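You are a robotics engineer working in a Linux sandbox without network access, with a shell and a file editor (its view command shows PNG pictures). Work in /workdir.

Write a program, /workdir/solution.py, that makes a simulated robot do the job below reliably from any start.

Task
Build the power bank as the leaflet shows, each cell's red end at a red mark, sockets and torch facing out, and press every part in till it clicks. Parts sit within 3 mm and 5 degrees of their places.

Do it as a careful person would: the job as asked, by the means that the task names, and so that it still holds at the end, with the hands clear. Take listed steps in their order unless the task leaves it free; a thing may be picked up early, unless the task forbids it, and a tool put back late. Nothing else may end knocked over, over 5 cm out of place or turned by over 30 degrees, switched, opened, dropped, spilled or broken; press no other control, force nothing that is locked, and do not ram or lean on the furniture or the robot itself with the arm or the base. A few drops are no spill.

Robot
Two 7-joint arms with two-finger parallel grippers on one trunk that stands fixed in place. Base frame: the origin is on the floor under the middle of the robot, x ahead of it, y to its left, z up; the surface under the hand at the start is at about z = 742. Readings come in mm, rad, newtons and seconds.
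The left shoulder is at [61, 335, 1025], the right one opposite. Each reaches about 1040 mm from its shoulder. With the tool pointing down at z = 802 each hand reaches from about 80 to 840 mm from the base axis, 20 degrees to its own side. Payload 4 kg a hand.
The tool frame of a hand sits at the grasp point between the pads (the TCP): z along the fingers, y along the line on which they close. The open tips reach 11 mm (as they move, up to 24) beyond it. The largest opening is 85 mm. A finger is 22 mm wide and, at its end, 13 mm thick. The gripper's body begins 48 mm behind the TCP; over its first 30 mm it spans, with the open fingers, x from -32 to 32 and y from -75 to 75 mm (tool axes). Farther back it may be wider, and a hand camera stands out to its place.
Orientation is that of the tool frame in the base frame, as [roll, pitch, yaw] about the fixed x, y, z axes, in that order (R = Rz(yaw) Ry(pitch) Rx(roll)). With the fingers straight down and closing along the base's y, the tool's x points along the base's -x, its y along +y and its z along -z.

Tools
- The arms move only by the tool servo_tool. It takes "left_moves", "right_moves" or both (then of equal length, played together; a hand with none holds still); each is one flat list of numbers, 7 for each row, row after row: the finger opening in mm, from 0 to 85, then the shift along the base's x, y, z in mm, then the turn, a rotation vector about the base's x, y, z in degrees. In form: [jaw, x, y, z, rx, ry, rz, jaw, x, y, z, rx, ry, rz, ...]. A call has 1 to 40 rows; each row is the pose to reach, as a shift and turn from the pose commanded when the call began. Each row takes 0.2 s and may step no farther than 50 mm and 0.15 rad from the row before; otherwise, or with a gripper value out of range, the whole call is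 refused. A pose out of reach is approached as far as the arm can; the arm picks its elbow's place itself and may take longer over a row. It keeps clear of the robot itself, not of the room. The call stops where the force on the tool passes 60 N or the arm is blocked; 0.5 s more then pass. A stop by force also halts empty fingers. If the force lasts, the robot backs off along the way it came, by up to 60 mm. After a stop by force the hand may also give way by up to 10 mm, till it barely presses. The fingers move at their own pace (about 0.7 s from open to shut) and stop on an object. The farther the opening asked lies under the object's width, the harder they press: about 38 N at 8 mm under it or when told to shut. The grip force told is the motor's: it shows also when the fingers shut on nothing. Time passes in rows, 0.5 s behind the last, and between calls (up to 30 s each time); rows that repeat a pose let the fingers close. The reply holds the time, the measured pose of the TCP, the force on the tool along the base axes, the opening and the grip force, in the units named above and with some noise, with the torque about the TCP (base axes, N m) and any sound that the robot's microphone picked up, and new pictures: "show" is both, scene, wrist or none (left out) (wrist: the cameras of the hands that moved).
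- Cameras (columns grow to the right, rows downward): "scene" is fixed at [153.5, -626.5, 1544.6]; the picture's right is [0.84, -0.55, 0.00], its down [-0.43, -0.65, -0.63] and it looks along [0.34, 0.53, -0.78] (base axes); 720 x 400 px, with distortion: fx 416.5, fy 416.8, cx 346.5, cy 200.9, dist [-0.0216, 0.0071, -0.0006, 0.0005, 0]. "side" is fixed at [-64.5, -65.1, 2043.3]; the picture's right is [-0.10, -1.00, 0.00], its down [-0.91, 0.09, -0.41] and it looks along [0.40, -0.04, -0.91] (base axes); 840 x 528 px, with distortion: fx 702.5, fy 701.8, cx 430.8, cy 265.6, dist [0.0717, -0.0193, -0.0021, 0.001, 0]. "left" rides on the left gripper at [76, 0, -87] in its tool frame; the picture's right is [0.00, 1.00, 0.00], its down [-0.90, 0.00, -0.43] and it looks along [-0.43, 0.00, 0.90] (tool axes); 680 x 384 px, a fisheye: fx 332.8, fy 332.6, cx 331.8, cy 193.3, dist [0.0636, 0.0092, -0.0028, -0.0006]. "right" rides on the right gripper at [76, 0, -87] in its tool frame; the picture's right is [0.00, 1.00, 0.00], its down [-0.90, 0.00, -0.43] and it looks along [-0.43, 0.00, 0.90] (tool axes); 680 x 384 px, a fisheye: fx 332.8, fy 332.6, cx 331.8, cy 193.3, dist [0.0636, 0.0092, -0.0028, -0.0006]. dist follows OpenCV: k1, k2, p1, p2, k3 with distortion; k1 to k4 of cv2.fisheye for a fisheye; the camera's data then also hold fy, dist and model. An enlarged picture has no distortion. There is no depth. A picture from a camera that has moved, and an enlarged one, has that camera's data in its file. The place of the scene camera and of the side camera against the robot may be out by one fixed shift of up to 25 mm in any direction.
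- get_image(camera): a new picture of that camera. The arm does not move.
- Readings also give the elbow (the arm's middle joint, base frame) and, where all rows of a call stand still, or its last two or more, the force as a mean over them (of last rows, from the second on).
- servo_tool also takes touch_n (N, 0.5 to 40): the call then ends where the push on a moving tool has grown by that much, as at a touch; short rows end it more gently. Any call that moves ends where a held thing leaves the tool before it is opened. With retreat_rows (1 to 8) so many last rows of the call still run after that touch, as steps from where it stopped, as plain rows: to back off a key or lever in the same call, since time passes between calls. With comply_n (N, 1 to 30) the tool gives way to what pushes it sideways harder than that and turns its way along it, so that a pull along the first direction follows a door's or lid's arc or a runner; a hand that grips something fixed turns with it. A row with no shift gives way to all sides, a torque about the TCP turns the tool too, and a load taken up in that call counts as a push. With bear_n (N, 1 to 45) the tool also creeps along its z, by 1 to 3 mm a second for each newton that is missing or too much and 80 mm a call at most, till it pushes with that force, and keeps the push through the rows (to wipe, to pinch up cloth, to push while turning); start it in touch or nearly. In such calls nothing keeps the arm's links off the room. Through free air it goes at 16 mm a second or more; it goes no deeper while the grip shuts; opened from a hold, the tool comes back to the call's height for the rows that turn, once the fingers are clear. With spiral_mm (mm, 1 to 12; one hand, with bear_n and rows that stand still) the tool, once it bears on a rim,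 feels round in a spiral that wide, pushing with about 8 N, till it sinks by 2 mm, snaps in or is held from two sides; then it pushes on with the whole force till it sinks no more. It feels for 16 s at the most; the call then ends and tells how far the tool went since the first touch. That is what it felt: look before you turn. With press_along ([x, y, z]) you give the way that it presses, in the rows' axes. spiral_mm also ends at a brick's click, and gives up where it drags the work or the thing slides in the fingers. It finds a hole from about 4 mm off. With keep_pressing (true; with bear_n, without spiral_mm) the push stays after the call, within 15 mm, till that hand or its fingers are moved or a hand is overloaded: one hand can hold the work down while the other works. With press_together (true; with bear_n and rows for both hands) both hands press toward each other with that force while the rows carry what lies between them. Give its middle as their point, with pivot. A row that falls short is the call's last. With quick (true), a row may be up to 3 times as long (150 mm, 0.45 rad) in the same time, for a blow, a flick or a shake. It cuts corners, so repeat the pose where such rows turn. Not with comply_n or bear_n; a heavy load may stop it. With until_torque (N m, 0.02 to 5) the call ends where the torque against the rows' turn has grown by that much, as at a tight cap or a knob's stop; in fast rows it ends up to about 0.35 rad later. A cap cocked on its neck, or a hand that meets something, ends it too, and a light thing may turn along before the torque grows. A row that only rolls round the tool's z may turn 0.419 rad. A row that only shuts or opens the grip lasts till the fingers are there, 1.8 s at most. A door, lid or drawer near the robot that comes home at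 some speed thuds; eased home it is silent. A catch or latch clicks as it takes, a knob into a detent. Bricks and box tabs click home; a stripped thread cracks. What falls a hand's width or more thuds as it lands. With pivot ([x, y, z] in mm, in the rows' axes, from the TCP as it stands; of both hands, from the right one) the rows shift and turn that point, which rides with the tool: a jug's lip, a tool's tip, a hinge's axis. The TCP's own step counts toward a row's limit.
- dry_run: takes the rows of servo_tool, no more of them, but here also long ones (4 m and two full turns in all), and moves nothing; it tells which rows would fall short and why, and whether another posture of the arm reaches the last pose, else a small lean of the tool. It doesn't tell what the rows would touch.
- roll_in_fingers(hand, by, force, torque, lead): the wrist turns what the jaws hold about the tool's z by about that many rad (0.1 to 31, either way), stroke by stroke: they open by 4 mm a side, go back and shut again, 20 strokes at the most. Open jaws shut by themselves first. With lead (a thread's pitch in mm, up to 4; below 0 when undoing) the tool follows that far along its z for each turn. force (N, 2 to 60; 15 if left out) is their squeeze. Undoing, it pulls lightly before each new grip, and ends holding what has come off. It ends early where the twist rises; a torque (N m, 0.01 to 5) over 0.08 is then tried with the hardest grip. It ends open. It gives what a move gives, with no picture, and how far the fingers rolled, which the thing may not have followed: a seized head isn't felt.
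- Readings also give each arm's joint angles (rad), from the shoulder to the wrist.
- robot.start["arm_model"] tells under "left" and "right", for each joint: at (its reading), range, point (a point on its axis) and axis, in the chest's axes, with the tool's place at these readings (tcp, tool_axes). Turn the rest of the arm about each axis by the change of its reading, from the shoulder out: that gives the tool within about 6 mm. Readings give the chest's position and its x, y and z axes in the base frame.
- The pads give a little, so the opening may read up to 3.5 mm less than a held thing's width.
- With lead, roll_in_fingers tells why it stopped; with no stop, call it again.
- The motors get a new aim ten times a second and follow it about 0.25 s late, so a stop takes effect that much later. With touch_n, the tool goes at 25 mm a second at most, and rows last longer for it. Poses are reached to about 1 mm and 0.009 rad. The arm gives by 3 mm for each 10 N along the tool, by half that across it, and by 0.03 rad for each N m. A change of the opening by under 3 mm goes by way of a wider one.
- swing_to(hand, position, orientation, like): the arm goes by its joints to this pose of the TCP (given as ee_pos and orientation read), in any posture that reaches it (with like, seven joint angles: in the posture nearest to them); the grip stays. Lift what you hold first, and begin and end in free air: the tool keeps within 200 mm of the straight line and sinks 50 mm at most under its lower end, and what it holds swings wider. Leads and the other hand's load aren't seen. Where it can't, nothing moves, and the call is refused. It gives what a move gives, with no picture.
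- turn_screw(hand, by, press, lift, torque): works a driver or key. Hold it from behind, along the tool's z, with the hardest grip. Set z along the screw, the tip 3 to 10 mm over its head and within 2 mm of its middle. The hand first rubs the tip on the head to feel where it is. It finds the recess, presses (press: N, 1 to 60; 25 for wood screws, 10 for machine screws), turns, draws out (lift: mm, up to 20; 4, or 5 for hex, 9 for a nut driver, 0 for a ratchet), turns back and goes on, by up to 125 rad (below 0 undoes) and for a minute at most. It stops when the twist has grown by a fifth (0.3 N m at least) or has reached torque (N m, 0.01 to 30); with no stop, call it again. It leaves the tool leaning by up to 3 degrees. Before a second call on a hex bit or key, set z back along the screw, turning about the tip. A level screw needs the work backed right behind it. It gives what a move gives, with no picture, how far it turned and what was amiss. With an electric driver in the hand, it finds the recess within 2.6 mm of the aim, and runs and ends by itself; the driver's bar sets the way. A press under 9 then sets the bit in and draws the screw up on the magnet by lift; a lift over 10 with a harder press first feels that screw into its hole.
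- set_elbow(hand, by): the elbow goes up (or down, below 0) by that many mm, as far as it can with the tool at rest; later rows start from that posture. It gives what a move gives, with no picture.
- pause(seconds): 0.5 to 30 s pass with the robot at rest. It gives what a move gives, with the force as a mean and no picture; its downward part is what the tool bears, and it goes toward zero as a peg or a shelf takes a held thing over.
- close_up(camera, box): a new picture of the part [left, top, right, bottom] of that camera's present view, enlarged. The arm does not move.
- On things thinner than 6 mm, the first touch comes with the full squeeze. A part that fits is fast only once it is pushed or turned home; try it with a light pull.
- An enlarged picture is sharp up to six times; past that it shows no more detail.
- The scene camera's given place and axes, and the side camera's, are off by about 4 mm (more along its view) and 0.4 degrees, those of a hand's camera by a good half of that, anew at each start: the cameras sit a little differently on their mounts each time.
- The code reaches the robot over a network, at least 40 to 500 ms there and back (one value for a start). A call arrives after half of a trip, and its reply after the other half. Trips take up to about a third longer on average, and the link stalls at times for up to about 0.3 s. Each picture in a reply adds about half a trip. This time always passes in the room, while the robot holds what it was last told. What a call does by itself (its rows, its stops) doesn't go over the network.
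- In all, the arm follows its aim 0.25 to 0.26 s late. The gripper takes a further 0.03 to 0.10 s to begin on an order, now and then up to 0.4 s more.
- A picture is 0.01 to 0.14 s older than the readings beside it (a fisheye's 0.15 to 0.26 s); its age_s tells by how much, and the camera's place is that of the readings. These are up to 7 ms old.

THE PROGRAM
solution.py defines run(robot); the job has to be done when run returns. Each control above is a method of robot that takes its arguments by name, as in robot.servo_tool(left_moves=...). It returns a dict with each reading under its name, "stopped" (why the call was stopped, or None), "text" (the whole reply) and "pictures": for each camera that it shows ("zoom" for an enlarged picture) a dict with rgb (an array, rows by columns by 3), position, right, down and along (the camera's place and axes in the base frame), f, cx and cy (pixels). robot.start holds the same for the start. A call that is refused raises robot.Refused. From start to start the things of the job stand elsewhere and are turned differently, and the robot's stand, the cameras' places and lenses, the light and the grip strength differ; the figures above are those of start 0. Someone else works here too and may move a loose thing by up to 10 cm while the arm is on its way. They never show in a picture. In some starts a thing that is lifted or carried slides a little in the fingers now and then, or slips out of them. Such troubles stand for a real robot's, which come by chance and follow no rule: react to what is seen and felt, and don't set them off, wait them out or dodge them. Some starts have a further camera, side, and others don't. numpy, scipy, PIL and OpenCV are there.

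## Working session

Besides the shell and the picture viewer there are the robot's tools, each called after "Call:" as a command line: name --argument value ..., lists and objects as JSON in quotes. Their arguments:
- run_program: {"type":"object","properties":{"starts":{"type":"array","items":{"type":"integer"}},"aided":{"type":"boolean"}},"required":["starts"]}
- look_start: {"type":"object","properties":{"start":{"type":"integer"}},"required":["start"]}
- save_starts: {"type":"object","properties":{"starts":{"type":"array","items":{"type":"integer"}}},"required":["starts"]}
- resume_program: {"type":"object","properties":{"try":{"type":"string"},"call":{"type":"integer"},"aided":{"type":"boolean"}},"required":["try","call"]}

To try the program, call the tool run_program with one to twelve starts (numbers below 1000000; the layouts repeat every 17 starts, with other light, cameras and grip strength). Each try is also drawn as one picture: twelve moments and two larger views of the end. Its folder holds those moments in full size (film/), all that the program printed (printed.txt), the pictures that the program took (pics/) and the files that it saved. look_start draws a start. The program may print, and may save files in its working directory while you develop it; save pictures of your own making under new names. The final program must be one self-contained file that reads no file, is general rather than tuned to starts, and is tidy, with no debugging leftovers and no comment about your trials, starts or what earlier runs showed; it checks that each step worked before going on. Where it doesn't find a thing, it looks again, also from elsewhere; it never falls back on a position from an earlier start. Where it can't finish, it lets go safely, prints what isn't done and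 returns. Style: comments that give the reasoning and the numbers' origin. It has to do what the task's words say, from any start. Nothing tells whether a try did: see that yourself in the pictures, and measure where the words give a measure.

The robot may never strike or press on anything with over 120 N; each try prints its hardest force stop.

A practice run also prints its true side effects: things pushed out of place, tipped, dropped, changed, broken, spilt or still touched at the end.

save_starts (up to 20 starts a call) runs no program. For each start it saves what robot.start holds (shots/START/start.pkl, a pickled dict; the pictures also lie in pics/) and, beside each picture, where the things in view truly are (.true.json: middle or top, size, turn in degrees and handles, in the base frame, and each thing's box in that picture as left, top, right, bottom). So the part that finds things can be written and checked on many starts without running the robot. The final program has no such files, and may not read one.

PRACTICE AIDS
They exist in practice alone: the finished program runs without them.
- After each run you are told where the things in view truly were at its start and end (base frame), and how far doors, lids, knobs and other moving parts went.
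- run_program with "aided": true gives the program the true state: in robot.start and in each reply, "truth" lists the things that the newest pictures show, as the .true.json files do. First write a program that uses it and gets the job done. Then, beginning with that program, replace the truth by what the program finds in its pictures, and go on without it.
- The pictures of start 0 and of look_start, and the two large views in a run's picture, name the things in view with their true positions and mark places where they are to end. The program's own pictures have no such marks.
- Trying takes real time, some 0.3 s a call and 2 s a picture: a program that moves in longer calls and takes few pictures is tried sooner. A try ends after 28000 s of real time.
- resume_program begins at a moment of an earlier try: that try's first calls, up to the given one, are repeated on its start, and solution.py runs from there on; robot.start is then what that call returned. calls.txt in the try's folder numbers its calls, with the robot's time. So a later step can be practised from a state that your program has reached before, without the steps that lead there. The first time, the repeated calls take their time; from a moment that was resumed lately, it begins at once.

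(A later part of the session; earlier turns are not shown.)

Call:
run_program --starts '[142,143,144,145,146,147,148,149,150,151,152,153]' --aided true

```text
start 142: the program ran to its end; ended at 1996 s after 975 calls; force stops 0; side effects: pb ports is still touched; picture: runs/019_start142/film.png
truly, at the start (base frame, mm): blue bottom shell middle [298.0, 46.0, 751.0], turned -95.0 degrees; green cell middle [324.0, 475.0, 749.0], turned -66.0 degrees; green cell middle [380.0, 392.0, 755.0], turned 90.0 degrees; green cell middle [436.0, 402.0, 755.0], turned 70.0 degrees; green cell middle [599.0, 399.0, 751.0], turned -142.0 degrees; grey cell deck middle [468.0, 128.0, 756.0], turned -80.0 degrees; green cell middle [282.0, 281.0, 753.0], turned -157.0 degrees; green cell middle [380.0, 270.0, 755.0], turned -90.0 degrees; green cell middle [432.0, 288.0, 757.0], turned 119.0 degrees; green cell middle [480.0, 270.0, 755.0], turned 90.0 degrees; white board deck middle [571.0, 194.0, 751.0], turned -96.0 degrees; green charger board middle [381.0, 156.0, 747.0], turned -102.0 degrees; black socket block middle [511.0, -50.0, 747.0], turned 13.0 degrees; yellow torch middle [384.0, 1.0, 748.0], turned -103.0 degrees; charge display middle [355.0, -76.0, 747.0], turned -166.0 degrees; blue top shell middle [431.0, -188.0, 752.0], turned 121.0 degrees
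truly, at the end (base frame, mm): blue bottom shell middle [291.0, 42.0, 751.0], turned -94.0 degrees; green cell middle [282.0, 78.0, 776.0], turned -94.0 degrees; green cell middle [300.0, 6.0, 754.0], turned -94.0 degrees; green cell middle [304.0, 77.0, 776.0], turned -93.0 degrees; green cell middle [300.0, 6.0, 776.0], turned -94.0 degrees; grey cell deck middle [291.0, 42.0, 768.0], turned -94.0 degrees; green cell middle [278.0, 7.0, 776.0], turned -95.0 degrees; green cell middle [282.0, 78.0, 754.0], turned -94.0 degrees; green cell middle [305.0, 76.0, 754.0], turned -95.0 degrees; green cell middle [277.0, 7.0, 754.0], turned -94.0 degrees; white board deck middle [291.0, 42.0, 786.0], turned -94.0 degrees; green charger board middle [291.0, 42.0, 794.0], turned -94.0 degrees; yellow torch middle [384.0, 1.0, 748.0], turned -103.0 degrees; charge display middle [355.0, -76.0, 747.0], turned -166.0 degrees; blue top shell middle [431.0, -188.0, 752.0], turned 121.0 degrees; orange button middle [329.0, -197.0, 747.0], turned -137.0 degrees
Again, as the part slipped out of the fingers
Again, as the part slipped out of the fingers
Again, as the part slipped out of the fingers
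Again, as the part slipped out of the fingers
Again, as the fingers met something beside the socket block
Again, as the part slipped out of the fingers
Stopped, as no socket block is to be seen. Not put in: socket block, torch, display, top shell, button

start 143: the program ran to its end; ended at 1459 s after 660 calls; force stops 0; side effects: none; picture: runs/019_start143/film.png
truly, at the start (base frame, mm): blue bottom shell middle [320.0, -58.0, 751.0], turned -94.0 degrees; green cell middle [253.0, 221.0, 751.0], turned -48.0 degrees; green cell middle [393.0, 235.0, 755.0], turned 86.0 degrees; green cell middle [443.0, 232.0, 755.0], turned 86.0 degrees; green cell middle [461.0, 188.0, 755.0], turned -7.0 degrees; grey cell deck middle [405.0, -165.0, 756.0], turned 85.0 degrees; green cell middle [225.0, -58.0, 751.0], turned 134.0 degrees; green cell middle [371.0, 165.0, 757.0], turned -52.0 degrees; green cell middle [334.0, 64.0, 751.0], turned 0.0 degrees; green cell middle [519.0, 84.0, 751.0], turned -170.0 degrees; white board deck middle [521.0, -76.0, 751.0], turned -97.0 degrees; green charger board middle [378.0, -305.0, 747.0], turned -154.0 degrees; black socket block middle [302.0, -428.0, 745.0], turned 116.0 degrees; yellow torch middle [392.0, -43.0, 748.0], turned 104.0 degrees; charge display middle [315.0, -218.0, 747.0], turned 157.0 degrees; blue top shell middle [505.0, -298.0, 752.0], turned -95.0 degrees
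truly, at the end (base frame, mm): blue bottom shell middle [313.0, -59.0, 751.0], turned -93.0 degrees; green cell middle [322.0, -95.0, 776.0], turned -93.0 degrees; green cell middle [300.0, -94.0, 754.0], turned -93.0 degrees; green cell middle [300.0, -94.0, 776.0], turned -93.0 degrees; green cell middle [326.0, -24.0, 776.0], turned -93.0 degrees; grey cell deck middle [313.0, -59.0, 768.0], turned -93.0 degrees; green cell middle [304.0, -23.0, 776.0], turned -93.0 degrees; green cell middle [323.0, -95.0, 754.0], turned -92.0 degrees; green cell middle [304.0, -23.0, 754.0], turned -92.0 degrees; green cell middle [326.0, -24.0, 754.0], turned -93.0 degrees; white board deck middle [389.0, -88.0, 756.0], turned -96.0 degrees; green charger board middle [378.0, -305.0, 747.0], turned -154.0 degrees; black socket block middle [302.0, -428.0, 745.0], turned 116.0 degrees; yellow torch middle [392.0, -57.0, 748.0], turned 76.0 degrees; charge display middle [315.0, -218.0, 747.0], turned 157.0 degrees; blue top shell middle [505.0, -298.0, 752.0], turned -95.0 degrees
Again, as the part slipped out of the fingers
Again, as the part slipped out of the fingers
Again, as the part slipped out of the fingers
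Stopped, as no white deck is to be seen. Not put in: white deck, board, socket block, torch, display, top shell, button

start 144: the program ran to its end; ended at 1285 s after 651 calls; force stops 0; side effects: none; picture: runs/019_start144/film.png
truly, at the start (base frame, mm): blue bottom shell middle [260.0, 45.0, 751.0], turned -100.0 degrees; green cell middle [234.0, 424.0, 749.0], turned 72.0 degrees; green cell middle [312.0, 302.0, 755.0], turned 85.0 degrees; green cell middle [380.0, 421.0, 749.0], turned -7.0 degrees; green cell middle [546.0, 410.0, 750.0], turned 54.0 degrees; grey cell deck middle [396.0, 50.0, 756.0], turned -97.0 degrees; green cell middle [255.0, 217.0, 755.0], turned -95.0 degrees; green cell middle [304.0, 212.0, 755.0], turned -95.0 degrees; green cell middle [356.0, 240.0, 757.0], turned 122.0 degrees; green cell middle [536.0, 227.0, 751.0], turned -125.0 degrees; white board deck middle [520.0, 76.0, 751.0], turned -94.0 degrees; green charger board middle [264.0, -115.0, 747.0], turned -30.0 degrees; black socket block middle [276.0, -218.0, 747.0], turned -81.0 degrees; yellow torch middle [432.0, -73.0, 748.0], turned -120.0 degrees; charge display middle [385.0, -148.0, 747.0], turned 162.0 degrees; blue top shell middle [507.0, -146.0, 752.0], turned -91.0 degrees
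truly, at the end (base frame, mm): blue bottom shell middle [253.0, 43.0, 751.0], turned -99.0 degrees; green cell middle [349.0, 683.0, 749.0], turned -6.0 degrees; green cell middle [259.0, 7.0, 754.0], turned -99.0 degrees; green cell middle [270.0, 77.0, 754.0], turned -99.0 degrees; green cell middle [237.0, 10.0, 776.0], turned -99.0 degrees; grey cell deck middle [253.0, 43.0, 768.0], turned -99.0 degrees; green cell middle [270.0, 77.0, 776.0], turned -99.0 degrees; green cell middle [248.0, 80.0, 754.0], turned -99.0 degrees; green cell middle [248.0, 80.0, 776.0], turned -99.0 degrees; green cell middle [237.0, 10.0, 754.0], turned -99.0 degrees; white board deck middle [520.0, 76.0, 751.0], turned -94.0 degrees; green charger board middle [264.0, -115.0, 747.0], turned -30.0 degrees; black socket block middle [276.0, -218.0, 747.0], turned -81.0 degrees; yellow torch middle [432.0, -73.0, 748.0], turned -120.0 degrees; charge display middle [385.0, -148.0, 747.0], turned 162.0 degrees; blue top shell middle [507.0, -146.0, 752.0], turned -91.0 degrees
Again, as the part slipped out of the fingers
Again, as the part slipped out of the fingers
Again, as the left arm was stopped on its way
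Again, as the part slipped out of the fingers
Again, as the part slipped out of the fingers
Again, as the part slipped out of the fingers
Stopped, as no cell is to be seen. Not put in: cell, white deck, board, socket block, torch, display, top shell, button

start 145: the program ran to its end; ended at 1750 s after 955 calls; force stops 0; side effects: none; picture: runs/019_start145/film.png
truly, at the start (base frame, mm): blue bottom shell middle [356.0, -22.0, 751.0], turned -72.0 degrees; green cell middle [291.0, 313.0, 755.0], turned 94.0 degrees; green cell middle [344.0, 272.0, 757.0], turned 61.0 degrees; green cell middle [416.0, 284.0, 755.0], turned 93.0 degrees; green cell middle [591.0, 232.0, 751.0], turned 169.0 degrees; grey cell deck middle [554.0, -102.0, 756.0], turned -155.0 degrees; green cell middle [282.0, 107.0, 751.0], turned -166.0 degrees; green cell middle [371.0, 191.0, 755.0], turned -87.0 degrees; green cell middle [421.0, 194.0, 755.0], turned -87.0 degrees; green cell middle [438.0, 69.0, 751.0], turned 80.0 degrees; white board deck middle [586.0, 65.0, 751.0], turned -62.0 degrees; green charger board middle [346.0, -395.0, 745.0], turned -18.0 degrees; black socket block middle [563.0, -218.0, 747.0], turned -173.0 degrees; yellow torch middle [372.0, -215.0, 748.0], turned -5.0 degrees; charge display middle [457.0, -6.0, 747.0], turned 145.0 degrees; blue top shell middle [536.0, -335.0, 752.0], turned -150.0 degrees
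truly, at the end (base frame, mm): blue bottom shell middle [348.0, -22.0, 751.0], turned -71.0 degrees; green cell middle [370.0, -52.0, 776.0], turned -71.0 degrees; green cell middle [326.0, 8.0, 776.0], turned -71.0 degrees; green cell middle [347.0, 16.0, 776.0], turned -72.0 degrees; green cell middle [349.0, -59.0, 776.0], turned -71.0 degrees; grey cell deck middle [348.0, -22.0, 768.0], turned -71.0 degrees; green cell middle [370.0, -52.0, 754.0], turned -71.0 degrees; green cell middle [326.0, 8.0, 754.0], turned -71.0 degrees; green cell middle [347.0, 16.0, 754.0], turned -71.0 degrees; green cell middle [349.0, -59.0, 754.0], turned -71.0 degrees; white board deck middle [348.0, -22.0, 786.0], turned -71.0 degrees; green charger board middle [348.0, -22.0, 794.0], turned -71.0 degrees; black socket block middle [329.0, 34.0, 794.0], turned -71.0 degrees; yellow torch middle [368.0, -78.0, 795.0], turned -71.0 degrees; charge display middle [354.0, -39.0, 799.0], turned -71.0 degrees; blue top shell middle [348.0, -22.0, 799.0], turned -71.0 degrees
Again, as the part slipped out of the fingers
Again, as the part slipped out of the fingers
Again, as the part slipped out of the fingers
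Again, as the part slipped out of the fingers
Again, as the part slipped out of the fingers
Again, as the part slipped out of the fingers
Again, as the part slipped out of the fingers
Again, as the part slipped out of the fingers
The power bank is built.

start 146: the program ran to its end; ended at 1529 s after 722 calls; force stops 0; side effects: pb cell1 on the floor; picture: runs/019_start146/film.png
truly, at the start (base frame, mm): blue bottom shell middle [326.0, 0.0, 751.0], turned -94.0 degrees; green cell middle [228.0, 314.0, 751.0], turned 91.0 degrees; green cell middle [330.0, 260.0, 755.0], turned 90.0 degrees; green cell middle [402.0, 286.0, 755.0], turned 84.0 degrees; green cell middle [491.0, 230.0, 751.0], turned -39.0 degrees; grey cell deck middle [407.0, 3.0, 756.0], turned -89.0 degrees; green cell middle [241.0, 18.0, 751.0], turned -10.0 degrees; green cell middle [305.0, 96.0, 751.0], turned 155.0 degrees; green cell middle [380.0, 170.0, 755.0], turned -90.0 degrees; green cell middle [430.0, 170.0, 755.0], turned 90.0 degrees; white board deck middle [538.0, 49.0, 751.0], turned -91.0 degrees; green charger board middle [315.0, -257.0, 747.0], turned 138.0 degrees; black socket block middle [462.0, -392.0, 745.0], turned 125.0 degrees; yellow torch middle [299.0, -144.0, 748.0], turned 17.0 degrees; charge display middle [299.0, -342.0, 747.0], turned -137.0 degrees; blue top shell middle [512.0, -184.0, 752.0], turned -102.0 degrees
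truly, at the end (base frame, mm): blue bottom shell middle [322.0, -3.0, 751.0], turned -93.0 degrees; green cell middle [11.0, 590.0, 9.0], turned 87.0 degrees; green cell middle [331.0, -39.0, 754.0], turned -93.0 degrees; green cell middle [335.0, 32.0, 776.0], turned -93.0 degrees; green cell middle [309.0, -38.0, 754.0], turned -93.0 degrees; grey cell deck middle [322.0, -3.0, 768.0], turned -93.0 degrees; green cell middle [313.0, 33.0, 776.0], turned -93.0 degrees; green cell middle [309.0, -38.0, 776.0], turned -94.0 degrees; green cell middle [313.0, 33.0, 754.0], turned -94.0 degrees; green cell middle [335.0, 32.0, 754.0], turned -93.0 degrees; white board deck middle [538.0, 49.0, 751.0], turned -91.0 degrees; green charger board middle [315.0, -257.0, 747.0], turned 138.0 degrees; black socket block middle [462.0, -392.0, 745.0], turned 125.0 degrees; yellow torch middle [299.0, -144.0, 748.0], turned 17.0 degrees; charge display middle [299.0, -342.0, 747.0], turned -137.0 degrees; blue top shell middle [512.0, -184.0, 752.0], turned -102.0 degrees
Again, as the part slipped out of the fingers
Again, as the left arm was stopped on its way
Again, as the part slipped out of the fingers
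Again, as the part slipped out of the fingers
Again, as the part slipped out of the fingers
Again, as the cell is not where it was
Again, as the fingers met something beside the cell
Again, as the fingers met something beside the cell
Again, as the part slipped out of the fingers
Stopped, as no cell is to be seen. Not put in: cell, white deck, board, socket block, torch, display, top shell, button

start 147: the program ran to its end; ended at 1972 s after 924 calls; force stops 0; side effects: none; picture: runs/019_start147/film.png
truly, at the start (base frame, mm): blue bottom shell middle [392.0, 18.0, 751.0], turned 159.0 degrees; green cell middle [354.0, 315.0, 755.0], turned -15.0 degrees; green cell middle [428.0, 267.0, 755.0], turned 87.0 degrees; green cell middle [496.0, 274.0, 757.0], turned 120.0 degrees; green cell middle [625.0, 149.0, 751.0], turned -154.0 degrees; grey cell deck middle [510.0, -10.0, 756.0], turned -90.0 degrees; green cell middle [343.0, 163.0, 755.0], turned -133.0 degrees; green cell middle [415.0, 188.0, 758.0], turned -110.0 degrees; green cell middle [474.0, 175.0, 755.0], turned -93.0 degrees; green cell middle [585.0, 123.0, 751.0], turned 110.0 degrees; white board deck middle [620.0, -117.0, 751.0], turned 96.0 degrees; green charger board middle [370.0, -116.0, 747.0], turned -90.0 degrees; black socket block middle [656.0, 49.0, 747.0], turned 63.0 degrees; yellow torch middle [376.0, -287.0, 748.0], turned 86.0 degrees; charge display middle [353.0, -427.0, 745.0], turned -68.0 degrees; blue top shell middle [458.0, -283.0, 752.0], turned 68.0 degrees
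truly, at the end (base frame, mm): blue bottom shell middle [400.0, 25.0, 751.0], turned 159.0 degrees; green cell middle [363.0, 28.0, 776.0], turned 159.0 degrees; green cell middle [429.0, 2.0, 754.0], turned 158.0 degrees; green cell middle [437.0, 22.0, 776.0], turned 158.0 degrees; green cell middle [371.0, 48.0, 776.0], turned 158.0 degrees; grey cell deck middle [400.0, 25.0, 768.0], turned 159.0 degrees; green cell middle [437.0, 22.0, 754.0], turned 159.0 degrees; green cell middle [371.0, 48.0, 754.0], turned 159.0 degrees; green cell middle [429.0, 2.0, 776.0], turned 158.0 degrees; white board deck middle [400.0, 25.0, 786.0], turned 159.0 degrees; green charger board middle [400.0, 25.0, 794.0], turned 159.0 degrees; black socket block middle [455.0, 4.0, 794.0], turned 159.0 degrees; yellow torch middle [344.0, 47.0, 795.0], turned 158.0 degrees; charge display middle [383.0, 32.0, 799.0], turned 159.0 degrees; blue top shell middle [400.0, 25.0, 799.0], turned 158.0 degrees; orange button middle [428.0, 14.0, 809.0], turned -80.0 degrees
Again, as the part slipped out of the fingers
Again, as the part slipped out of the fingers
Again, as the part slipped out of the fingers
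Again, as the part slipped out of the fingers
Again, as the part slipped out of the fingers
Again, as the cell is not where it was
Again, as the part slipped out of the fingers
Again, as the part slipped out of the fingers
The power bank is built.

start 148: the program ran to its end; ended at 1655 s after 860 calls; force stops 0; side effects: none; picture: runs/019_start148/film.png
truly, at the start (base frame, mm): blue bottom shell middle [406.0, 23.0, 751.0], turned -75.0 degrees; green cell middle [397.0, 347.0, 755.0], turned 96.0 degrees; green cell middle [424.0, 363.0, 755.0], turned 85.0 degrees; green cell middle [473.0, 359.0, 755.0], turned 84.0 degrees; green cell middle [603.0, 253.0, 751.0], turned -88.0 degrees; grey cell deck middle [518.0, 73.0, 756.0], turned -98.0 degrees; green cell middle [375.0, 140.0, 751.0], turned -18.0 degrees; green cell middle [437.0, 230.0, 755.0], turned 78.0 degrees; green cell middle [465.0, 269.0, 755.0], turned -96.0 degrees; green cell middle [587.0, 215.0, 751.0], turned 108.0 degrees; white board deck middle [634.0, 81.0, 751.0], turned -104.0 degrees; green charger board middle [562.0, -312.0, 747.0], turned -64.0 degrees; black socket block middle [443.0, -111.0, 747.0], turned 173.0 degrees; yellow torch middle [373.0, -184.0, 748.0], turned -64.0 degrees; charge display middle [389.0, -233.0, 747.0], turned -10.0 degrees; blue top shell middle [591.0, -179.0, 752.0], turned -54.0 degrees
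truly, at the end (base frame, mm): blue bottom shell middle [399.0, 21.0, 751.0], turned -76.0 degrees; green cell middle [419.0, -10.0, 776.0], turned -76.0 degrees; green cell middle [397.0, -16.0, 776.0], turned -76.0 degrees; green cell middle [401.0, 59.0, 754.0], turned -75.0 degrees; green cell middle [380.0, 53.0, 776.0], turned -75.0 degrees; grey cell deck middle [399.0, 21.0, 768.0], turned -76.0 degrees; green cell middle [380.0, 53.0, 754.0], turned -76.0 degrees; green cell middle [397.0, -16.0, 754.0], turned -76.0 degrees; green cell middle [419.0, -10.0, 754.0], turned -76.0 degrees; green cell middle [401.0, 59.0, 776.0], turned -75.0 degrees; white board deck middle [399.0, 21.0, 786.0], turned -75.0 degrees; green charger board middle [399.0, 21.0, 794.0], turned -76.0 degrees; black socket block middle [385.0, 79.0, 794.0], turned -76.0 degrees; yellow torch middle [414.0, -37.0, 795.0], turned -75.0 degrees; charge display middle [404.0, 4.0, 799.0], turned -76.0 degrees; blue top shell middle [399.0, 21.0, 799.0], turned -76.0 degrees
Again, as the part slipped out of the fingers
Again, as the part slipped out of the fingers
Again, as the part slipped out of the fingers
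Again, as the part slipped out of the fingers
Again, as the part slipped out of the fingers
The power bank is built.

start 149: the program ran to its end; ended at 349 s after 134 calls; force stops 0; side effects: none; picture: runs/019_start149/film.png
truly, at the start (base frame, mm): blue bottom shell middle [324.0, -35.0, 751.0], turned 10.0 degrees; green cell middle [347.0, 275.0, 755.0], turned -85.0 degrees; green cell middle [397.0, 279.0, 755.0], turned 95.0 degrees; green cell middle [458.0, 285.0, 758.0], turned 26.0 degrees; green cell middle [606.0, 149.0, 751.0], turned -104.0 degrees; grey cell deck middle [445.0, -17.0, 756.0], turned -89.0 degrees; green cell middle [291.0, 186.0, 751.0], turned 90.0 degrees; green cell middle [384.0, 157.0, 755.0], turned 95.0 degrees; green cell middle [500.0, 215.0, 758.0], turned -16.0 degrees; green cell middle [513.0, 98.0, 751.0], turned 155.0 degrees; white board deck middle [595.0, 12.0, 751.0], turned -91.0 degrees; green charger board middle [482.0, -245.0, 747.0], turned 178.0 degrees; black socket block middle [371.0, -319.0, 747.0], turned -137.0 degrees; yellow torch middle [317.0, -138.0, 748.0], turned 55.0 degrees; charge display middle [383.0, -372.0, 746.0], turned 136.0 degrees; blue top shell middle [541.0, -163.0, 752.0], turned -172.0 degrees
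truly, at the end (base frame, mm): blue bottom shell middle [324.0, -35.0, 751.0], turned 10.0 degrees; green cell middle [347.0, 275.0, 755.0], turned -85.0 degrees; green cell middle [397.0, 279.0, 755.0], turned 95.0 degrees; green cell middle [458.0, 285.0, 758.0], turned 26.0 degrees; green cell middle [606.0, 149.0, 751.0], turned -104.0 degrees; grey cell deck middle [445.0, -17.0, 756.0], turned -89.0 degrees; green cell middle [291.0, 186.0, 751.0], turned 90.0 degrees; green cell middle [384.0, 157.0, 755.0], turned 95.0 degrees; green cell middle [500.0, 215.0, 758.0], turned -16.0 degrees; green cell middle [513.0, 98.0, 751.0], turned 155.0 degrees; white board deck middle [595.0, 12.0, 751.0], turned -91.0 degrees; green charger board middle [482.0, -245.0, 747.0], turned 178.0 degrees; black socket block middle [371.0, -319.0, 747.0], turned -137.0 degrees; yellow torch middle [317.0, -138.0, 748.0], turned 55.0 degrees; charge display middle [383.0, -372.0, 746.0], turned 136.0 degrees; blue top shell middle [541.0, -163.0, 752.0], turned -172.0 degrees
Again, as the bottom shell is not where it was
Again, as the bottom shell is not where it was
Again, as the bottom shell is not where it was
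Again, as the bottom shell is not where it was
Again, as the bottom shell is not where it was
Stopped, as the right camera could not be calibrated. Not put in: cell, cell, cell, cell, grey deck, cell, cell, cell, cell, white deck, board, socket block, torch, display, top shell, button

start 150: the program ran to its end; ended at 299 s after 115 calls; force stops 0; side effects: none; picture: runs/019_start150/film.png
truly, at the start (base frame, mm): blue bottom shell middle [397.0, -97.0, 751.0], turned -95.0 degrees; green cell middle [334.0, 234.0, 753.0], turned 164.0 degrees; green cell middle [466.0, 322.0, 749.0], turned 6.0 degrees; green cell middle [480.0, 210.0, 755.0], turned 90.0 degrees; green cell middle [552.0, 265.0, 754.0], turned -136.0 degrees; grey cell deck middle [664.0, 135.0, 756.0], turned -104.0 degrees; green cell middle [346.0, 134.0, 754.0], turned 57.0 degrees; green cell middle [430.0, 120.0, 755.0], turned -90.0 degrees; green cell middle [480.0, 120.0, 755.0], turned -90.0 degrees; green cell middle [597.0, 59.0, 751.0], turned 52.0 degrees; white board deck middle [635.0, -67.0, 751.0], turned -88.0 degrees; green charger board middle [597.0, -392.0, 747.0], turned 156.0 degrees; black socket block middle [439.0, 11.0, 747.0], turned -64.0 degrees; yellow torch middle [558.0, -122.0, 748.0], turned 170.0 degrees; charge display middle [553.0, -322.0, 747.0], turned 20.0 degrees; blue top shell middle [417.0, -268.0, 752.0], turned 177.0 degrees
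truly, at the end (base frame, mm): blue bottom shell middle [397.0, -96.0, 751.0], turned -95.0 degrees; green cell middle [334.0, 234.0, 753.0], turned 164.0 degrees; green cell middle [466.0, 322.0, 749.0], turned 6.0 degrees; green cell middle [480.0, 210.0, 755.0], turned 90.0 degrees; green cell middle [552.0, 265.0, 754.0], turned -136.0 degrees; grey cell deck middle [664.0, 135.0, 756.0], turned -104.0 degrees; green cell middle [346.0, 134.0, 754.0], turned 57.0 degrees; green cell middle [430.0, 120.0, 755.0], turned -90.0 degrees; green cell middle [480.0, 120.0, 755.0], turned -90.0 degrees; green cell middle [597.0, 59.0, 751.0], turned 52.0 degrees; white board deck middle [635.0, -67.0, 751.0], turned -88.0 degrees; green charger board middle [597.0, -392.0, 747.0], turned 156.0 degrees; black socket block middle [439.0, 11.0, 747.0], turned -64.0 degrees; yellow torch middle [558.0, -122.0, 748.0], turned 170.0 degrees; charge display middle [553.0, -322.0, 747.0], turned 20.0 degrees; blue top shell middle [417.0, -268.0, 752.0], turned 177.0 degrees
Again, as the bottom shell is not where it was
Again, as the bottom shell is not where it was
Again, as the bottom shell is not where it was
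Again, as the bottom shell is not where it was
Again, as the bottom shell is not where it was
Stopped, as the right camera could not be calibrated. Not put in: cell, cell, cell, cell, grey deck, cell, cell, cell, cell, white deck, board, socket block, torch, display, top shell, button

start 151: the program ran to its end; ended at 2024 s after 980 calls; force stops 0; side effects: none; picture: runs/019_start151/film.png
truly, at the start (base frame, mm): blue bottom shell middle [440.0, 8.0, 751.0], turned 91.0 degrees; green cell middle [304.0, 270.0, 756.0], turned -142.0 degrees; green cell middle [377.0, 277.0, 755.0], turned 95.0 degrees; green cell middle [426.0, 281.0, 755.0], turned 95.0 degrees; green cell middle [476.0, 286.0, 755.0], turned -85.0 degrees; grey cell deck middle [566.0, -36.0, 756.0], turned 0.0 degrees; green cell middle [296.0, 44.0, 751.0], turned -14.0 degrees; green cell middle [385.0, 187.0, 755.0], turned -85.0 degrees; green cell middle [434.0, 192.0, 755.0], turned -85.0 degrees; green cell middle [499.0, 139.0, 754.0], turned -79.0 degrees; white board deck middle [572.0, 109.0, 751.0], turned -101.0 degrees; green charger board middle [308.0, -130.0, 747.0], turned -120.0 degrees; black socket block middle [367.0, -40.0, 747.0], turned 102.0 degrees; yellow torch middle [475.0, -179.0, 748.0], turned 171.0 degrees; charge display middle [312.0, -226.0, 747.0], turned 158.0 degrees; blue top shell middle [439.0, -328.0, 752.0], turned -150.0 degrees
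truly, at the end (base frame, mm): blue bottom shell middle [435.0, -41.0, 751.0], turned 91.0 degrees; green cell middle [423.0, -5.0, 776.0], turned 91.0 degrees; green cell middle [445.0, -5.0, 776.0], turned 91.0 degrees; green cell middle [446.0, -76.0, 776.0], turned 91.0 degrees; green cell middle [424.0, -76.0, 776.0], turned 91.0 degrees; grey cell deck middle [435.0, -41.0, 768.0], turned 91.0 degrees; green cell middle [424.0, -76.0, 754.0], turned 92.0 degrees; green cell middle [445.0, -5.0, 754.0], turned 91.0 degrees; green cell middle [423.0, -5.0, 754.0], turned 92.0 degrees; green cell middle [446.0, -76.0, 754.0], turned 91.0 degrees; white board deck middle [435.0, -41.0, 786.0], turned 91.0 degrees; green charger board middle [435.0, -41.0, 794.0], turned 91.0 degrees; black socket block middle [435.0, -100.0, 794.0], turned 91.0 degrees; yellow torch middle [434.0, 19.0, 795.0], turned 91.0 degrees; charge display middle [434.0, -23.0, 799.0], turned 91.0 degrees; blue top shell middle [435.0, -41.0, 799.0], turned 91.0 degrees
Again, as the bottom shell is not where it was
Again, as the grey deck is not where it was
Again, as the part slipped out of the fingers
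Again, as the button has moved in the fingers
Again, as the button has moved in the fingers
The power bank is built.

start 152: the program ran to its end; ended at 3316 s after 1330 calls; force stops 0; side effects: none; picture: runs/019_start152/film.png
truly, at the start (base frame, mm): blue bottom shell middle [482.0, -27.0, 751.0], turned 5.0 degrees; green cell middle [332.0, 207.0, 751.0], turned -102.0 degrees; green cell middle [430.0, 210.0, 755.0], turned 90.0 degrees; green cell middle [480.0, 210.0, 755.0], turned 90.0 degrees; green cell middle [572.0, 167.0, 754.0], turned 152.0 degrees; grey cell deck middle [625.0, -311.0, 756.0], turned 91.0 degrees; green cell middle [399.0, 83.0, 755.0], turned 178.0 degrees; green cell middle [468.0, 32.0, 751.0], turned -5.0 degrees; green cell middle [480.0, 120.0, 755.0], turned -90.0 degrees; green cell middle [564.0, 116.0, 755.0], turned -172.0 degrees; white board deck middle [613.0, -30.0, 751.0], turned -101.0 degrees; green charger board middle [354.0, -5.0, 747.0], turned 66.0 degrees; black socket block middle [386.0, -439.0, 745.0], turned -2.0 degrees; yellow torch middle [428.0, -316.0, 748.0], turned 110.0 degrees; charge display middle [456.0, -112.0, 747.0], turned 102.0 degrees; blue top shell middle [531.0, -320.0, 752.0], turned -99.0 degrees
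truly, at the end (base frame, mm): blue bottom shell middle [485.0, -18.0, 751.0], turned 6.0 degrees; green cell middle [448.0, -11.0, 754.0], turned 5.0 degrees; green cell middle [451.0, -33.0, 776.0], turned 6.0 degrees; green cell middle [448.0, -11.0, 776.0], turned 5.0 degrees; green cell middle [519.0, -3.0, 754.0], turned 7.0 degrees; grey cell deck middle [485.0, -18.0, 768.0], turned 6.0 degrees; green cell middle [451.0, -33.0, 754.0], turned 6.0 degrees; green cell middle [521.0, -26.0, 776.0], turned 6.0 degrees; green cell middle [519.0, -4.0, 776.0], turned 7.0 degrees; green cell middle [521.0, -26.0, 754.0], turned 6.0 degrees; white board deck middle [485.0, -18.0, 786.0], turned 6.0 degrees; green charger board middle [485.0, -18.0, 794.0], turned 6.0 degrees; black socket block middle [459.0, -63.0, 751.0], turned 172.0 degrees; yellow torch middle [428.0, -316.0, 748.0], turned 110.0 degrees; charge display middle [456.0, -112.0, 747.0], turned 102.0 degrees; blue top shell middle [531.0, -320.0, 752.0], turned -99.0 degrees
Again, as the part slipped out of the fingers
Again, as the grey deck is not where it was
Again, as the part slipped out of the fingers
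Again, as the right arm was stopped on its way
Again, as the cell is not where it was
Again, as the part slipped out of the fingers
Again, as the part slipped out of the fingers
Again, as the socket block is not where it was
Again, as the part slipped out of the fingers
Stopped, as no socket block is to be seen. Not put in: socket block, torch, display, top shell, button

start 153: the program ran to its end; ended at 1330 s after 677 calls; force stops 0; side effects: pb cell7 on the floor; picture: runs/019_start153/film.png
truly, at the start (base frame, mm): blue bottom shell middle [385.0, -175.0, 751.0], turned -150.0 degrees; green cell middle [398.0, 325.0, 749.0], turned -3.0 degrees; green cell middle [467.0, 191.0, 755.0], turned 77.0 degrees; green cell middle [522.0, 180.0, 758.0], turned 148.0 degrees; green cell middle [629.0, 131.0, 751.0], turned -113.0 degrees; grey cell deck middle [510.0, -110.0, 756.0], turned -90.0 degrees; green cell middle [365.0, 139.0, 757.0], turned -28.0 degrees; green cell middle [424.0, 111.0, 755.0], turned -103.0 degrees; green cell middle [473.0, 100.0, 755.0], turned -103.0 degrees; green cell middle [521.0, 89.0, 755.0], turned 77.0 degrees; white board deck middle [596.0, -121.0, 751.0], turned -89.0 degrees; green charger board middle [392.0, -451.0, 747.0], turned -134.0 degrees; black socket block middle [482.0, -447.0, 747.0], turned 51.0 degrees; yellow torch middle [503.0, -214.0, 748.0], turned -10.0 degrees; charge display middle [338.0, -269.0, 747.0], turned -103.0 degrees; blue top shell middle [494.0, -336.0, 752.0], turned 158.0 degrees
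truly, at the end (base frame, mm): blue bottom shell middle [381.0, -171.0, 751.0], turned -148.0 degrees; green cell middle [357.0, -199.0, 754.0], turned -148.0 degrees; green cell middle [345.0, -180.0, 776.0], turned -148.0 degrees; green cell middle [417.0, -161.0, 776.0], turned -149.0 degrees; green cell middle [405.0, -143.0, 776.0], turned -149.0 degrees; grey cell deck middle [381.0, -171.0, 768.0], turned -148.0 degrees; green cell middle [405.0, -143.0, 754.0], turned -148.0 degrees; green cell middle [417.0, -161.0, 754.0], turned -148.0 degrees; green cell middle [348.0, 383.0, 9.0], turned 63.0 degrees; green cell middle [345.0, -180.0, 754.0], turned -148.0 degrees; white board deck middle [596.0, -121.0, 751.0], turned -89.0 degrees; green charger board middle [392.0, -451.0, 747.0], turned -134.0 degrees; black socket block middle [482.0, -447.0, 747.0], turned 51.0 degrees; yellow torch middle [503.0, -214.0, 748.0], turned -10.0 degrees; charge display middle [338.0, -269.0, 747.0], turned -103.0 degrees; blue top shell middle [494.0, -336.0, 752.0], turned 158.0 degrees
Again, as the part slipped out of the fingers
Again, as the grey deck is not where it was
Stopped, as no cell is to be seen. Not put in: cell, white deck, board, socket block, torch, display, top shell, button
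```

```bash
cd /workdir; for d in runs/019_*; do echo "== ${d: -3} $(tail -1 $d/trace.txt) $(grep -m1 drops $d/trace.txt | cut -d' ' -f3-)"; grep -E "DROP|STOPPED|HEARD.*(pop|thud)|TROUBLE|scan - .*\(" $d/trace.txt | grep -v "slipped out" | awk -F'[][ ]' '$2>135' | sed -e 's/the commanded pose.*//; s/STOPPED stopped in//; s/  */ /g' | cut -c1-130; done
```

```text
== 142 [975 1996] real 2559 cpu 436 drops True
[346 768] DROP cell row 25 at [382. 163. 809.]
[358 792] scan - [] + [('cell', '[402.84 214.3 739.97] y-1.4 t0.8')]
[459 1000] DROP cell row 9 at [282. 9. 822.]
[470 1022] scan - [] + [('cell', '[281.86 8.39 770.41] y-93.6 t3.4')]
[492 1071] DROP cell row 4 at [598. 397. 810.]
[505 1092] scan - [] + [('cell', '[581.67 413.51 739.74] y-130.6 t1.1')]
[629 1331] DROP socket block row 24 at [367. 35. 809.]
[641 1355] scan - [] + [('socket block', '[373.22 29.79 741.56] y-82.0 t0.2')]
[653 1390] TROUBLE in pick the fingers met something beside the socket block
[677 1438] DROP socket block row 8 at [281. 100. 843.]
[678 1444] HEARD thud
[800 1665] scan - [] + [('display', '[354.81 -75.67 740.67] y-165.8 t0.6')]
[893 1846] scan - [] + [('display', '[355.81 -75.41 740.56] y-165.7 t0.8')]
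== 143 [660 1459] real 2132 cpu 398 drops True
[146 326] scan - [] + [('cell', '[393.35 235.03 744.43] y86.4 t0.6'), ('cell', '[251.68 221.18 738.4 ] y-48.0 t0.2')]
[235 490] DROP cell row 3 at [371. 159. 809.]
[248 508] scan - [] + [('cell', '[372.5 166.12 745.87] y-52.9 t3.8')]
[257 526] scan - [] + [('cell', '[443.41 227.03 746.54] y85.4 t1.1')]
[402 816] DROP cell row 21 at [414. 101. 807.]
[415 841] scan - ['torch'] + [('cell', '[428.36 -34.67 739.67] y2.7 t1.1'), ('torch', '[391.54 -56.92 740.72] y75.5 t0.0')]
[538 1081] DROP white deck row 5 at [323. -63. 818.]
[630 1362] scan - ['display'] + [('display', '[ 314.63 -219.63 739.77] y156.9 t0.5')]
== 144 [651 1285] real 1753 cpu 269 drops True
[143 310] scan - [] + [('cell', '[546.23 408.93 739. ] y54.9 t1.5'), ('cell', '[235.11 423.83 739. ] y71.3 t1.4'), ('cell', '[380.
[194 411] DROP cell row 22 at [345. 174. 809.]
[206 432] scan - [] + [('cell', '[383.52 140.23 741.13] y39.7 t4.0')]
[219 458] row 3 (left hand): the held thing left the tool; 
[219 458] TROUBLE in go the left arm was stopped on its way
[229 470] scan - [] + [('cell', '[312.86 300.89 744.11] y84.8 t1.0')]
[287 584] row 40 (left hand): the held thing left the tool; 
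[297 597] scan - [] + [('cell', '[322.99 101.07 739.25] y-80.7 t0.9')]
[315 627] DROP cell row 4 at [270. 33. 809.]
[327 645] scan - [] + [('cell', '[312.83 51.52 739. ] y-98.8 t0.5')]
[543 1059] row 29 (left hand): the held thing left the tool; 
== 145 [955 1750] real 2303 cpu 321 drops True
[137 272] scan - [] + [('cell', '[344.2 272.48 745.35] y60.7 t3.7'), ('cell', '[290.81 311.71 743.12] y94.4 t0.7'), ('cell', '[416
[354 668] row 20 (left hand): the held thing left the tool; 
[364 681] scan - [] + [('cell', '[408.48 230.33 744.57] y54.9 t0.7')]
[412 776] DROP cell row 19 at [345. 182. 809.]
[424 796] scan - [] + [('cell', '[331.87 191.97 745.74] y24.1 t0.3')]
[436 818] DROP cell row 7 at [344. 164. 808.]
[448 837] scan - [] + [('cell', '[346.79 180.9 747.42] y26.1 t1.5')]
[466 874] DROP cell row 8 at [354. -60. 823.]
[477 893] scan - [] + [('cell', '[365.61 -48.32 774.73] y-59.6 t9.6')]
[495 923] DROP cell row 4 at [370. -26. 823.]
[506 940] scan - [] + [('cell', '[381.74 -4.39 739. ] y-70.3 t0.4')]
[642 1216] DROP board row 3 at [319. -10. 830.]
[656 1238] scan - [] + [('board', '[294.3 -20.82 740.05] y-76.3 t0.4')]
[807 1498] DROP display row 8 at [354. -40. 843.]
[818 1515] scan - [] + [('display', '[354.35 -39.98 794.5 ] y-71.3 t0.4')]
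[903 1660] DROP button row 3 at [373. 23. 844.]
[914 1674] scan - [] + [('button', '[379.48 30.9 741.49] y0.0 t0.0')]
== 146 [722 1529] real 2073 cpu 315 drops True
[140 335] scan - [] + [('cell', '[491.04 230.26 741.29] y-39.6 t0.9'), ('cell', '[330.37 259.99 745.14] y89.9 t0.4')]
[147 345] scan - [] + [('cell', '[402.61 286.09 744.93] y84.2 t1.0'), ('cell', '[227.34 313.58 739.3 ] y91.5 t1.0')]
[196 439] row 3 (left hand): the held thing left the tool; 
[196 439] TROUBLE in go the left arm was stopped on its way
[206 453] scan - [] + [('cell', '[240.01 19.28 740.4 ] y-10.6 t1.0')]
[293 627] row 16 (left hand): the held thing left the tool; 
[302 640] scan - [] + [('cell', '[329.28 239.6 745.45] y74.9 t2.9')]
[321 678] DROP cell row 9 at [332. -39. 802.]
[332 698] scan - [] + [('cell', '[332.51 -37.98 749.44] y-93.8 t5.7')]
[344 725] DROP cell row 12 at [261. 37. 810.]
[357 750] scan - ['cell'] + [('cell', '[260.95 5.88 751.1 ] y-91.9 t25.6'), ('cell', '[236.91 -2.24 741.97] y-11.4 t6.4')]
[465 977] TROUBLE in pick the cell is not where it was
[476 997] scan - ['button'] + [('cell', '[239.97 8.53 739.94] y-86.6 t0.6'), ('button', '[229.36 -30.66 742.29] y-0.0 t0.1')]
[562 1189] TROUBLE in pick the fingers met something beside the cell
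[586 1240] TROUBLE in pick the fingers met something beside the cell
[613 1296] DROP cell row 16 at [244. 232. 814.]
[614 1301] HEARD thud
== 147 [924 1972] real 2317 cpu 278 drops True
[173 407] DROP cell row 13 at [393. 128. 807.]
[185 430] scan - [] + [('cell', '[436.66 58.42 740.01] y-158.4 t0.8')]
[199 460] DROP cell row 7 at [414. 217. 808.]
[211 480] scan - [] + [('cell', '[429.43 237.13 745.98] y98.1 t1.2')]
[230 517] DROP cell row 8 at [422. -6. 809.]
[241 536] scan - [] + [('cell', '[414.29 -5.75 751.79] y164.3 t12.4')]
[326 705] DROP cell row 20 at [388. 99. 807.]
[338 728] scan - [] + [('cell', '[396.39 102.55 739.34] y179.6 t1.7')]
[350 755] row 9 (left hand): the held thing left the tool; 
[360 771] scan - [] + [('cell', '[395.47 109.44 739.98] y179.1 t1.0')]
[478 1006] TROUBLE in pick the cell is not where it was
[488 1024] scan - [] + [('cell', '[620.26 199.19 741.11] y112.9 t0.6')]
[832 1779] DROP button row 23 at [ 357. -201. 805.]
[844 1802] scan - [] + [('button', '[ 352.12 -208.74 742.17] y-0.0 t0.1')]
[863 1852] DROP button row 6 at [428. 11. 853.]
[875 1872] scan - [] + [('button', '[423.76 -9.48 802.05] y0.0 t0.0')]
== 148 [860 1655] real 2196 cpu 293 drops True
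[289 575] DROP grey deck row 5 at [479. 77. 807.]
[301 605] scan - [] + [('grey deck', '[501.46 74.74 741.46] y-94.1 t0.4')]
[384 757] row 15 (left hand): the held thing left the tool; 
[393 768] scan - [] + [('cell', '[581.18 208.62 740.69] y100.4 t1.4')]
[405 791] DROP cell row 16 at [545. 170. 808.]
[416 810] scan - [] + [('cell', '[532.7 188.73 741.32] y69.1 t0.7')]
[777 1506] DROP button row 8 at [394. 45. 852.]
[788 1523] scan - [] + [('button', '[404.49 37.45 800.52] y0.4 t20.8')]
[809 1564] DROP button row 3 at [426. 64. 845.]
[820 1580] scan - [] + [('button', '[439.18 61.93 751.33] y-0.0 t0.1')]
== 149 [134 349] real 428 cpu 57 drops True
== 150 [115 299] real 373 cpu 47 drops True
== 151 [980 2024] real 2750 cpu 582 drops False
[142 320] scan - [] + [('cell', '[305.22 270.52 744.77] y-142.1 t8.4')]
[155 341] scan - [] + [('cell', '[377.15 277.04 745. ] y94.9 t1.3'), ('cell', '[426.83 281.23 744.23] y95.1 t0.9'), ('cell', '[476
[415 964] scan - [] + [('grey deck', '[333.69 220.82 748.66] y88.1 t43.0')]
[418 985] TROUBLE in pick the grey deck is not where it was
[446 1080] scan - [] + [('grey deck', '[565.56 -36.02 741.55] y-0.2 t0.3')]
[489 1168] row 26 (left hand): the held thing left the tool; 
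[499 1180] scan - [] + [('cell', '[364.95 43.65 739.3 ] y89.8 t2.0')]
[888 1868] TROUBLE in check_both the button has moved in the fingers
[923 1928] TROUBLE in check_both the button has moved in the fingers
== 152 [1330 3316] real 3728 cpu 962 drops True
[154 397] scan - [] + [('cell', '[430.2 209.75 744.79] y89.8 t1.1'), ('cell', '[480.2 209.6 744.57] y90.0 t1.0')]
[228 579] DROP cell row 4 at [463. -5. 808.]
[245 617] scan - ['cell'] + [('cell', '[469.33 49.93 739. ] y-1.4 t1.7'), ('cell', '[486.88 16.5 740.18] y0.3 t0.6')]
[494 1448] scan - [] + [('grey deck', '[ 622.66 -337.72 743.92] y-89.5 t1.3')]
[503 1478] TROUBLE in pick the grey deck is not where it was
[514 1505] scan - [] + [('grey deck', '[ 625.35 -311.18 741.24] y91.3 t0.2')]
[543 1579] DROP grey deck row 5 at [485. -36. 804.]
[546 1587] row 3 (right hand): the held thing left the tool; 
[546 1587] TROUBLE in go the right arm was stopped on its way
[566 1646] scan - ['cell'] + [('grey deck', '[487.32 -41.1 753.17] y12.0 t25.3'), ('cell', '[516.97 -0.43 742.12] y5.5 t0.5')]
[711 1972] TROUBLE in pick the cell is not where it was
[721 1990] scan - [] + [('cell', '[486.11 31.41 739.72] y1.0 t0.9')]
[868 2327] DROP cell row 6 at [499. -5. 825.]
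[887 2366] scan - [] + [('cell', '[515.34 -3.39 772.26] y5.9 t11.6')]
[953 2533] DROP board row 6 at [468. -18. 838.]
[965 2556] scan - [] + [('board', '[474.77 2.47 790.46] y5.5 t1.1')]
[1006 2641] TROUBLE in pick the socket block is not where it was
[1018 2662] scan - [] + [('socket block', '[ 385.21 -439.25 740.67] y-1.6 t0.2')]
[1041 2717] DROP socket block row 6 at [433. -30. 837.]
== 153 [677 1330] real 1974 cpu 346 drops True
[157 328] scan - [] + [('cell', '[629.81 131.76 739.74] y-113.9 t0.4')]
[175 360] scan - [] + [('cell', '[397.07 325.27 739.3 ] y-2.8 t0.8')]
[200 405] DROP cell row 3 at [ 410. -148. 811.]
[202 410] HEARD thud
[420 821] scan - [] + [('grey deck', '[509.49 -84.89 742.27] y90.0 t0.3')]
[432 844] TROUBLE in pick the grey deck is not where it was
[441 872] scan - [] + [('grey deck', '[ 509.82 -109.96 741.5 ] y-90.0 t0.1')]
```

```bash
cd /workdir && head -16 runs/019_start149/trace.txt | cut -c1-150; head -14 runs/019_start150/trace.txt | cut -c1-150; grep -h mount runs/019*/trace.txt | cut -c1-100
```

```text
[0 0] drops True
[4 28] find_stack
[9 39]    fit bottom shell m0.73 [326.2  -39.46 741.96] y9.7 t0.0 d [ 1.9  -2.3  -0.04] [ 0.01 -0.04  1.7 ] pic [9]
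[9 39]    fit bottom shell m0.13 [325.35 -39.8  742.53] y-170.3 t0.0 d [-1.01  2.52  0.53] [-0.    0.01  1.68] pic [9]
[11 50]    feel 2 touch tool-goal [-0.3  -0.14 14.8 ] z 782.9 F [-0.4 -0.4 -0.1]
[12 52] level 741.8
[15 56]    fit bottom shell m0.99 [328.74 -36.55 741.33] y9.7 t0.0 d [ 2.99  2.44 -0.47] [ 0.02 -0.    0.02] pic [15]
[18 62]    fit bottom shell m0.95 [327.36 -38.65 741.6 ] y9.7 t0.1 d [ 1.28  0.61 -0.2 ] [0.07 0.07 0.02] pic [18]
[20 70]    tidy 1 [ 35.  33. -30. 107.  23.  46. -79.] [ 41.  31. -22. 107.  16.  45. -73.] [ 250. -206. 1379.]
[22 71]    fit bottom shell m0.95 [328.79 -33.97 740.69] y9.5 t0.3 d [ 3.48  4.98 -1.11] [-0.01  0.27 -0.16] pic [22]
[25 79]    tidy 2 [ 21.  28. -36. 118.  25.  41. -25.] [ 36.  24. -14. 118.   9.  38.  -8.] [ 246. -270. 1395.]
[27 80]    fit bottom shell m0.98 [326.21 -30.22 741.2 ] y9.6 t0.1 d [ 1.57  9.11 -0.6 ] [-0.07 -0.04 -0.08] pic [27]
[29 87]    tidy 1 [ 20.  32. -27. 107.  20.  45.  40.] [ 27.  31. -17. 107.  12.  44.  47.] [ 272. -258. 1380.]
[31 88]    fit bottom shell m0.29 [323.16 -35.36 741.55] y9.6 t0.0 d [-2.3   4.56 -0.25] [-0.01  0.   -0.06] pic [31]
[31 88] find_stack
[37 105]    fit bottom shell m0.71 [326.41 -39.08 741.96] y9.7 t0.0 d [ 2.06 -2.68 -0.04] [ 0.01 -0.04  1.68] pic [37]
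[0 0] drops True
[4 28] find_stack
[10 38]    fit bottom shell m0.50 [398.31 -74.01 738.51] y85.0 t0.0 d [-0.7  -2.39 -3.49] [-0.    0.01  1.05] pic [10]
[10 38]    fit bottom shell m0.08 [398.05 -74.03 737.69] y-95.0 t0.0 d [ 0.75  2.14 -4.31] [-0.   -0.    1.02] pic [10]
[12 52]    feel 2 touch tool-goal [-0.11 -0.09 10.1 ] z 778.2 F [ 0.2 -0.1 -1. ]
[13 54] level 737.1
[17 60]    fit bottom shell m0.50 [400.39 -73.39 739.86] y85.0 t0.0 d [ 0.8  -2.03  2.76] [-0.02  0.02 -0.05] pic [17]
[20 65]    fit bottom shell m0.42 [399.76 -73.43 739.34] y85.1 t0.0 d [ 0.71 -1.4   2.24] [0.  0.  0.1] pic [20]
[23 73]    fit bottom shell m0.44 [400.29 -72.71 739.71] y85.1 t0.1 d [ 1.47 -1.86  2.61] [-0.03  0.1   0.07] pic [23]
[25 79]    tidy 1 [ 16.  30. -29. 113.  21.  41. -20.] [ 21.  29. -21. 113.  16.  40. -14.] [ 263. -279. 1394.]
[27 80]    fit bottom shell m0.47 [400.96 -70.29 741.56] y85.1 t0.0 d [ 3.94 -2.32  4.46] [0.01 0.04 0.06] pic [27]
[29 87]    tidy 1 [  6.  38. -34. 102.  27.  49.  35.] [ 21.  33. -11. 102.   8.  45.  51.] [ 318. -310. 1363.]
[33 90]    fit bottom shell m0.54 [399.35 -69.26 741.43] y85.1 t0.0 d [ 4.83 -0.63  4.33] [ 0.02 -0.02  0.05] pic [33]
[35 98]    tidy 1 [  6.  32. -32. 111.  24.  44. 106.] [ 12.  30. -23. 111.  17.  42. 113.] [ 280. -313. 1384.]
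[40 118] mount right [ 74.96   0.31 -85.39] [298.47  46.75 741.7 ] y-95.4 t0.1 0.99
[98 261] mount left [ 75.48   2.58 -88.94] [298.5   46.75 741.7 ] y-95.5 t0.0 0.98
[41 120] mount right [ 72.09  -0.3  -84.24] [319.5  -58.09 740.9 ] y-93.6 t0.1 0.98
[134 306] mount left [ 77.69  -2.26 -85.84] [319.63 -58.16 740.9 ] y-93.8 t0.0 0.99
[41 110] mount right [ 75.88   0.45 -86.33] [260.45  44.59 741.5 ] y-100.2 t0.1 0.99
[112 260] mount left [ 77.16  -0.12 -91.6 ] [260.4   44.66 741.5 ] y-99.9 t0.0 0.97
[40 100] mount right [ 75.13   0.76 -82.71] [356.53 -21.73 741.5 ] y-71.9 t0.0 0.90
[118 245] mount left [ 74.31   0.1  -89.42] [356.46 -21.8  741.5 ] y-71.8 t0.0 0.98
[42 125] mount right [ 78.19   0.12 -89.75] [325.77   0.34 741.8 ] y-94.3 t0.1 0.99
[126 303] mount left [ 74.89   0.57 -82.87] [325.83   0.25 741.8 ] y-94.5 t0.0 0.82
[38 114] mount right [ 74.84   1.25 -84.17] [391.97  18.02 741.8 ] y158.8 t0.0 0.94
[107 273] mount left [ 77.01  -0.71 -90.63] [392.    17.96 741.8 ] y158.8 t0.0 0.99
[39 101] mount right [ 78.19   1.65 -86.52] [406.41  22.69 741.7 ] y-75.3 t0.0 0.93
[106 245] mount left [ 73.5    1.23 -85.  ] [406.43  22.59 741.7 ] y-75.3 t0.1 0.99
[51 129] mount right [ 74.99  -0.4  -86.13] [425.1  -41.66 741.8 ] y91.6 t0.0 0.95
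[127 284] mount left [ 73.91  -3.66 -86.21] [425.13 -41.77 741.8 ] y91.7 t0.1 0.97
[38 112] mount right [ 75.56   0.36 -81.91] [481.39 -27.48 741.5 ] y4.9 t0.0 0.99
[136 346] mount left [ 79.15  -0.57 -90.47] [481.17 -27.59 741.5 ] y4.8 t0.0 0.75
[48 122] mount right [ 76.41   1.13 -89.48] [ 385.31 -175.36  741.8 ] y-149.7 t0.1 1.00
[148 305] mount left [ 77.55  -1.05 -93.96] [ 385.25 -175.29  741.8 ] y-149.5 t0.1 0.93
```

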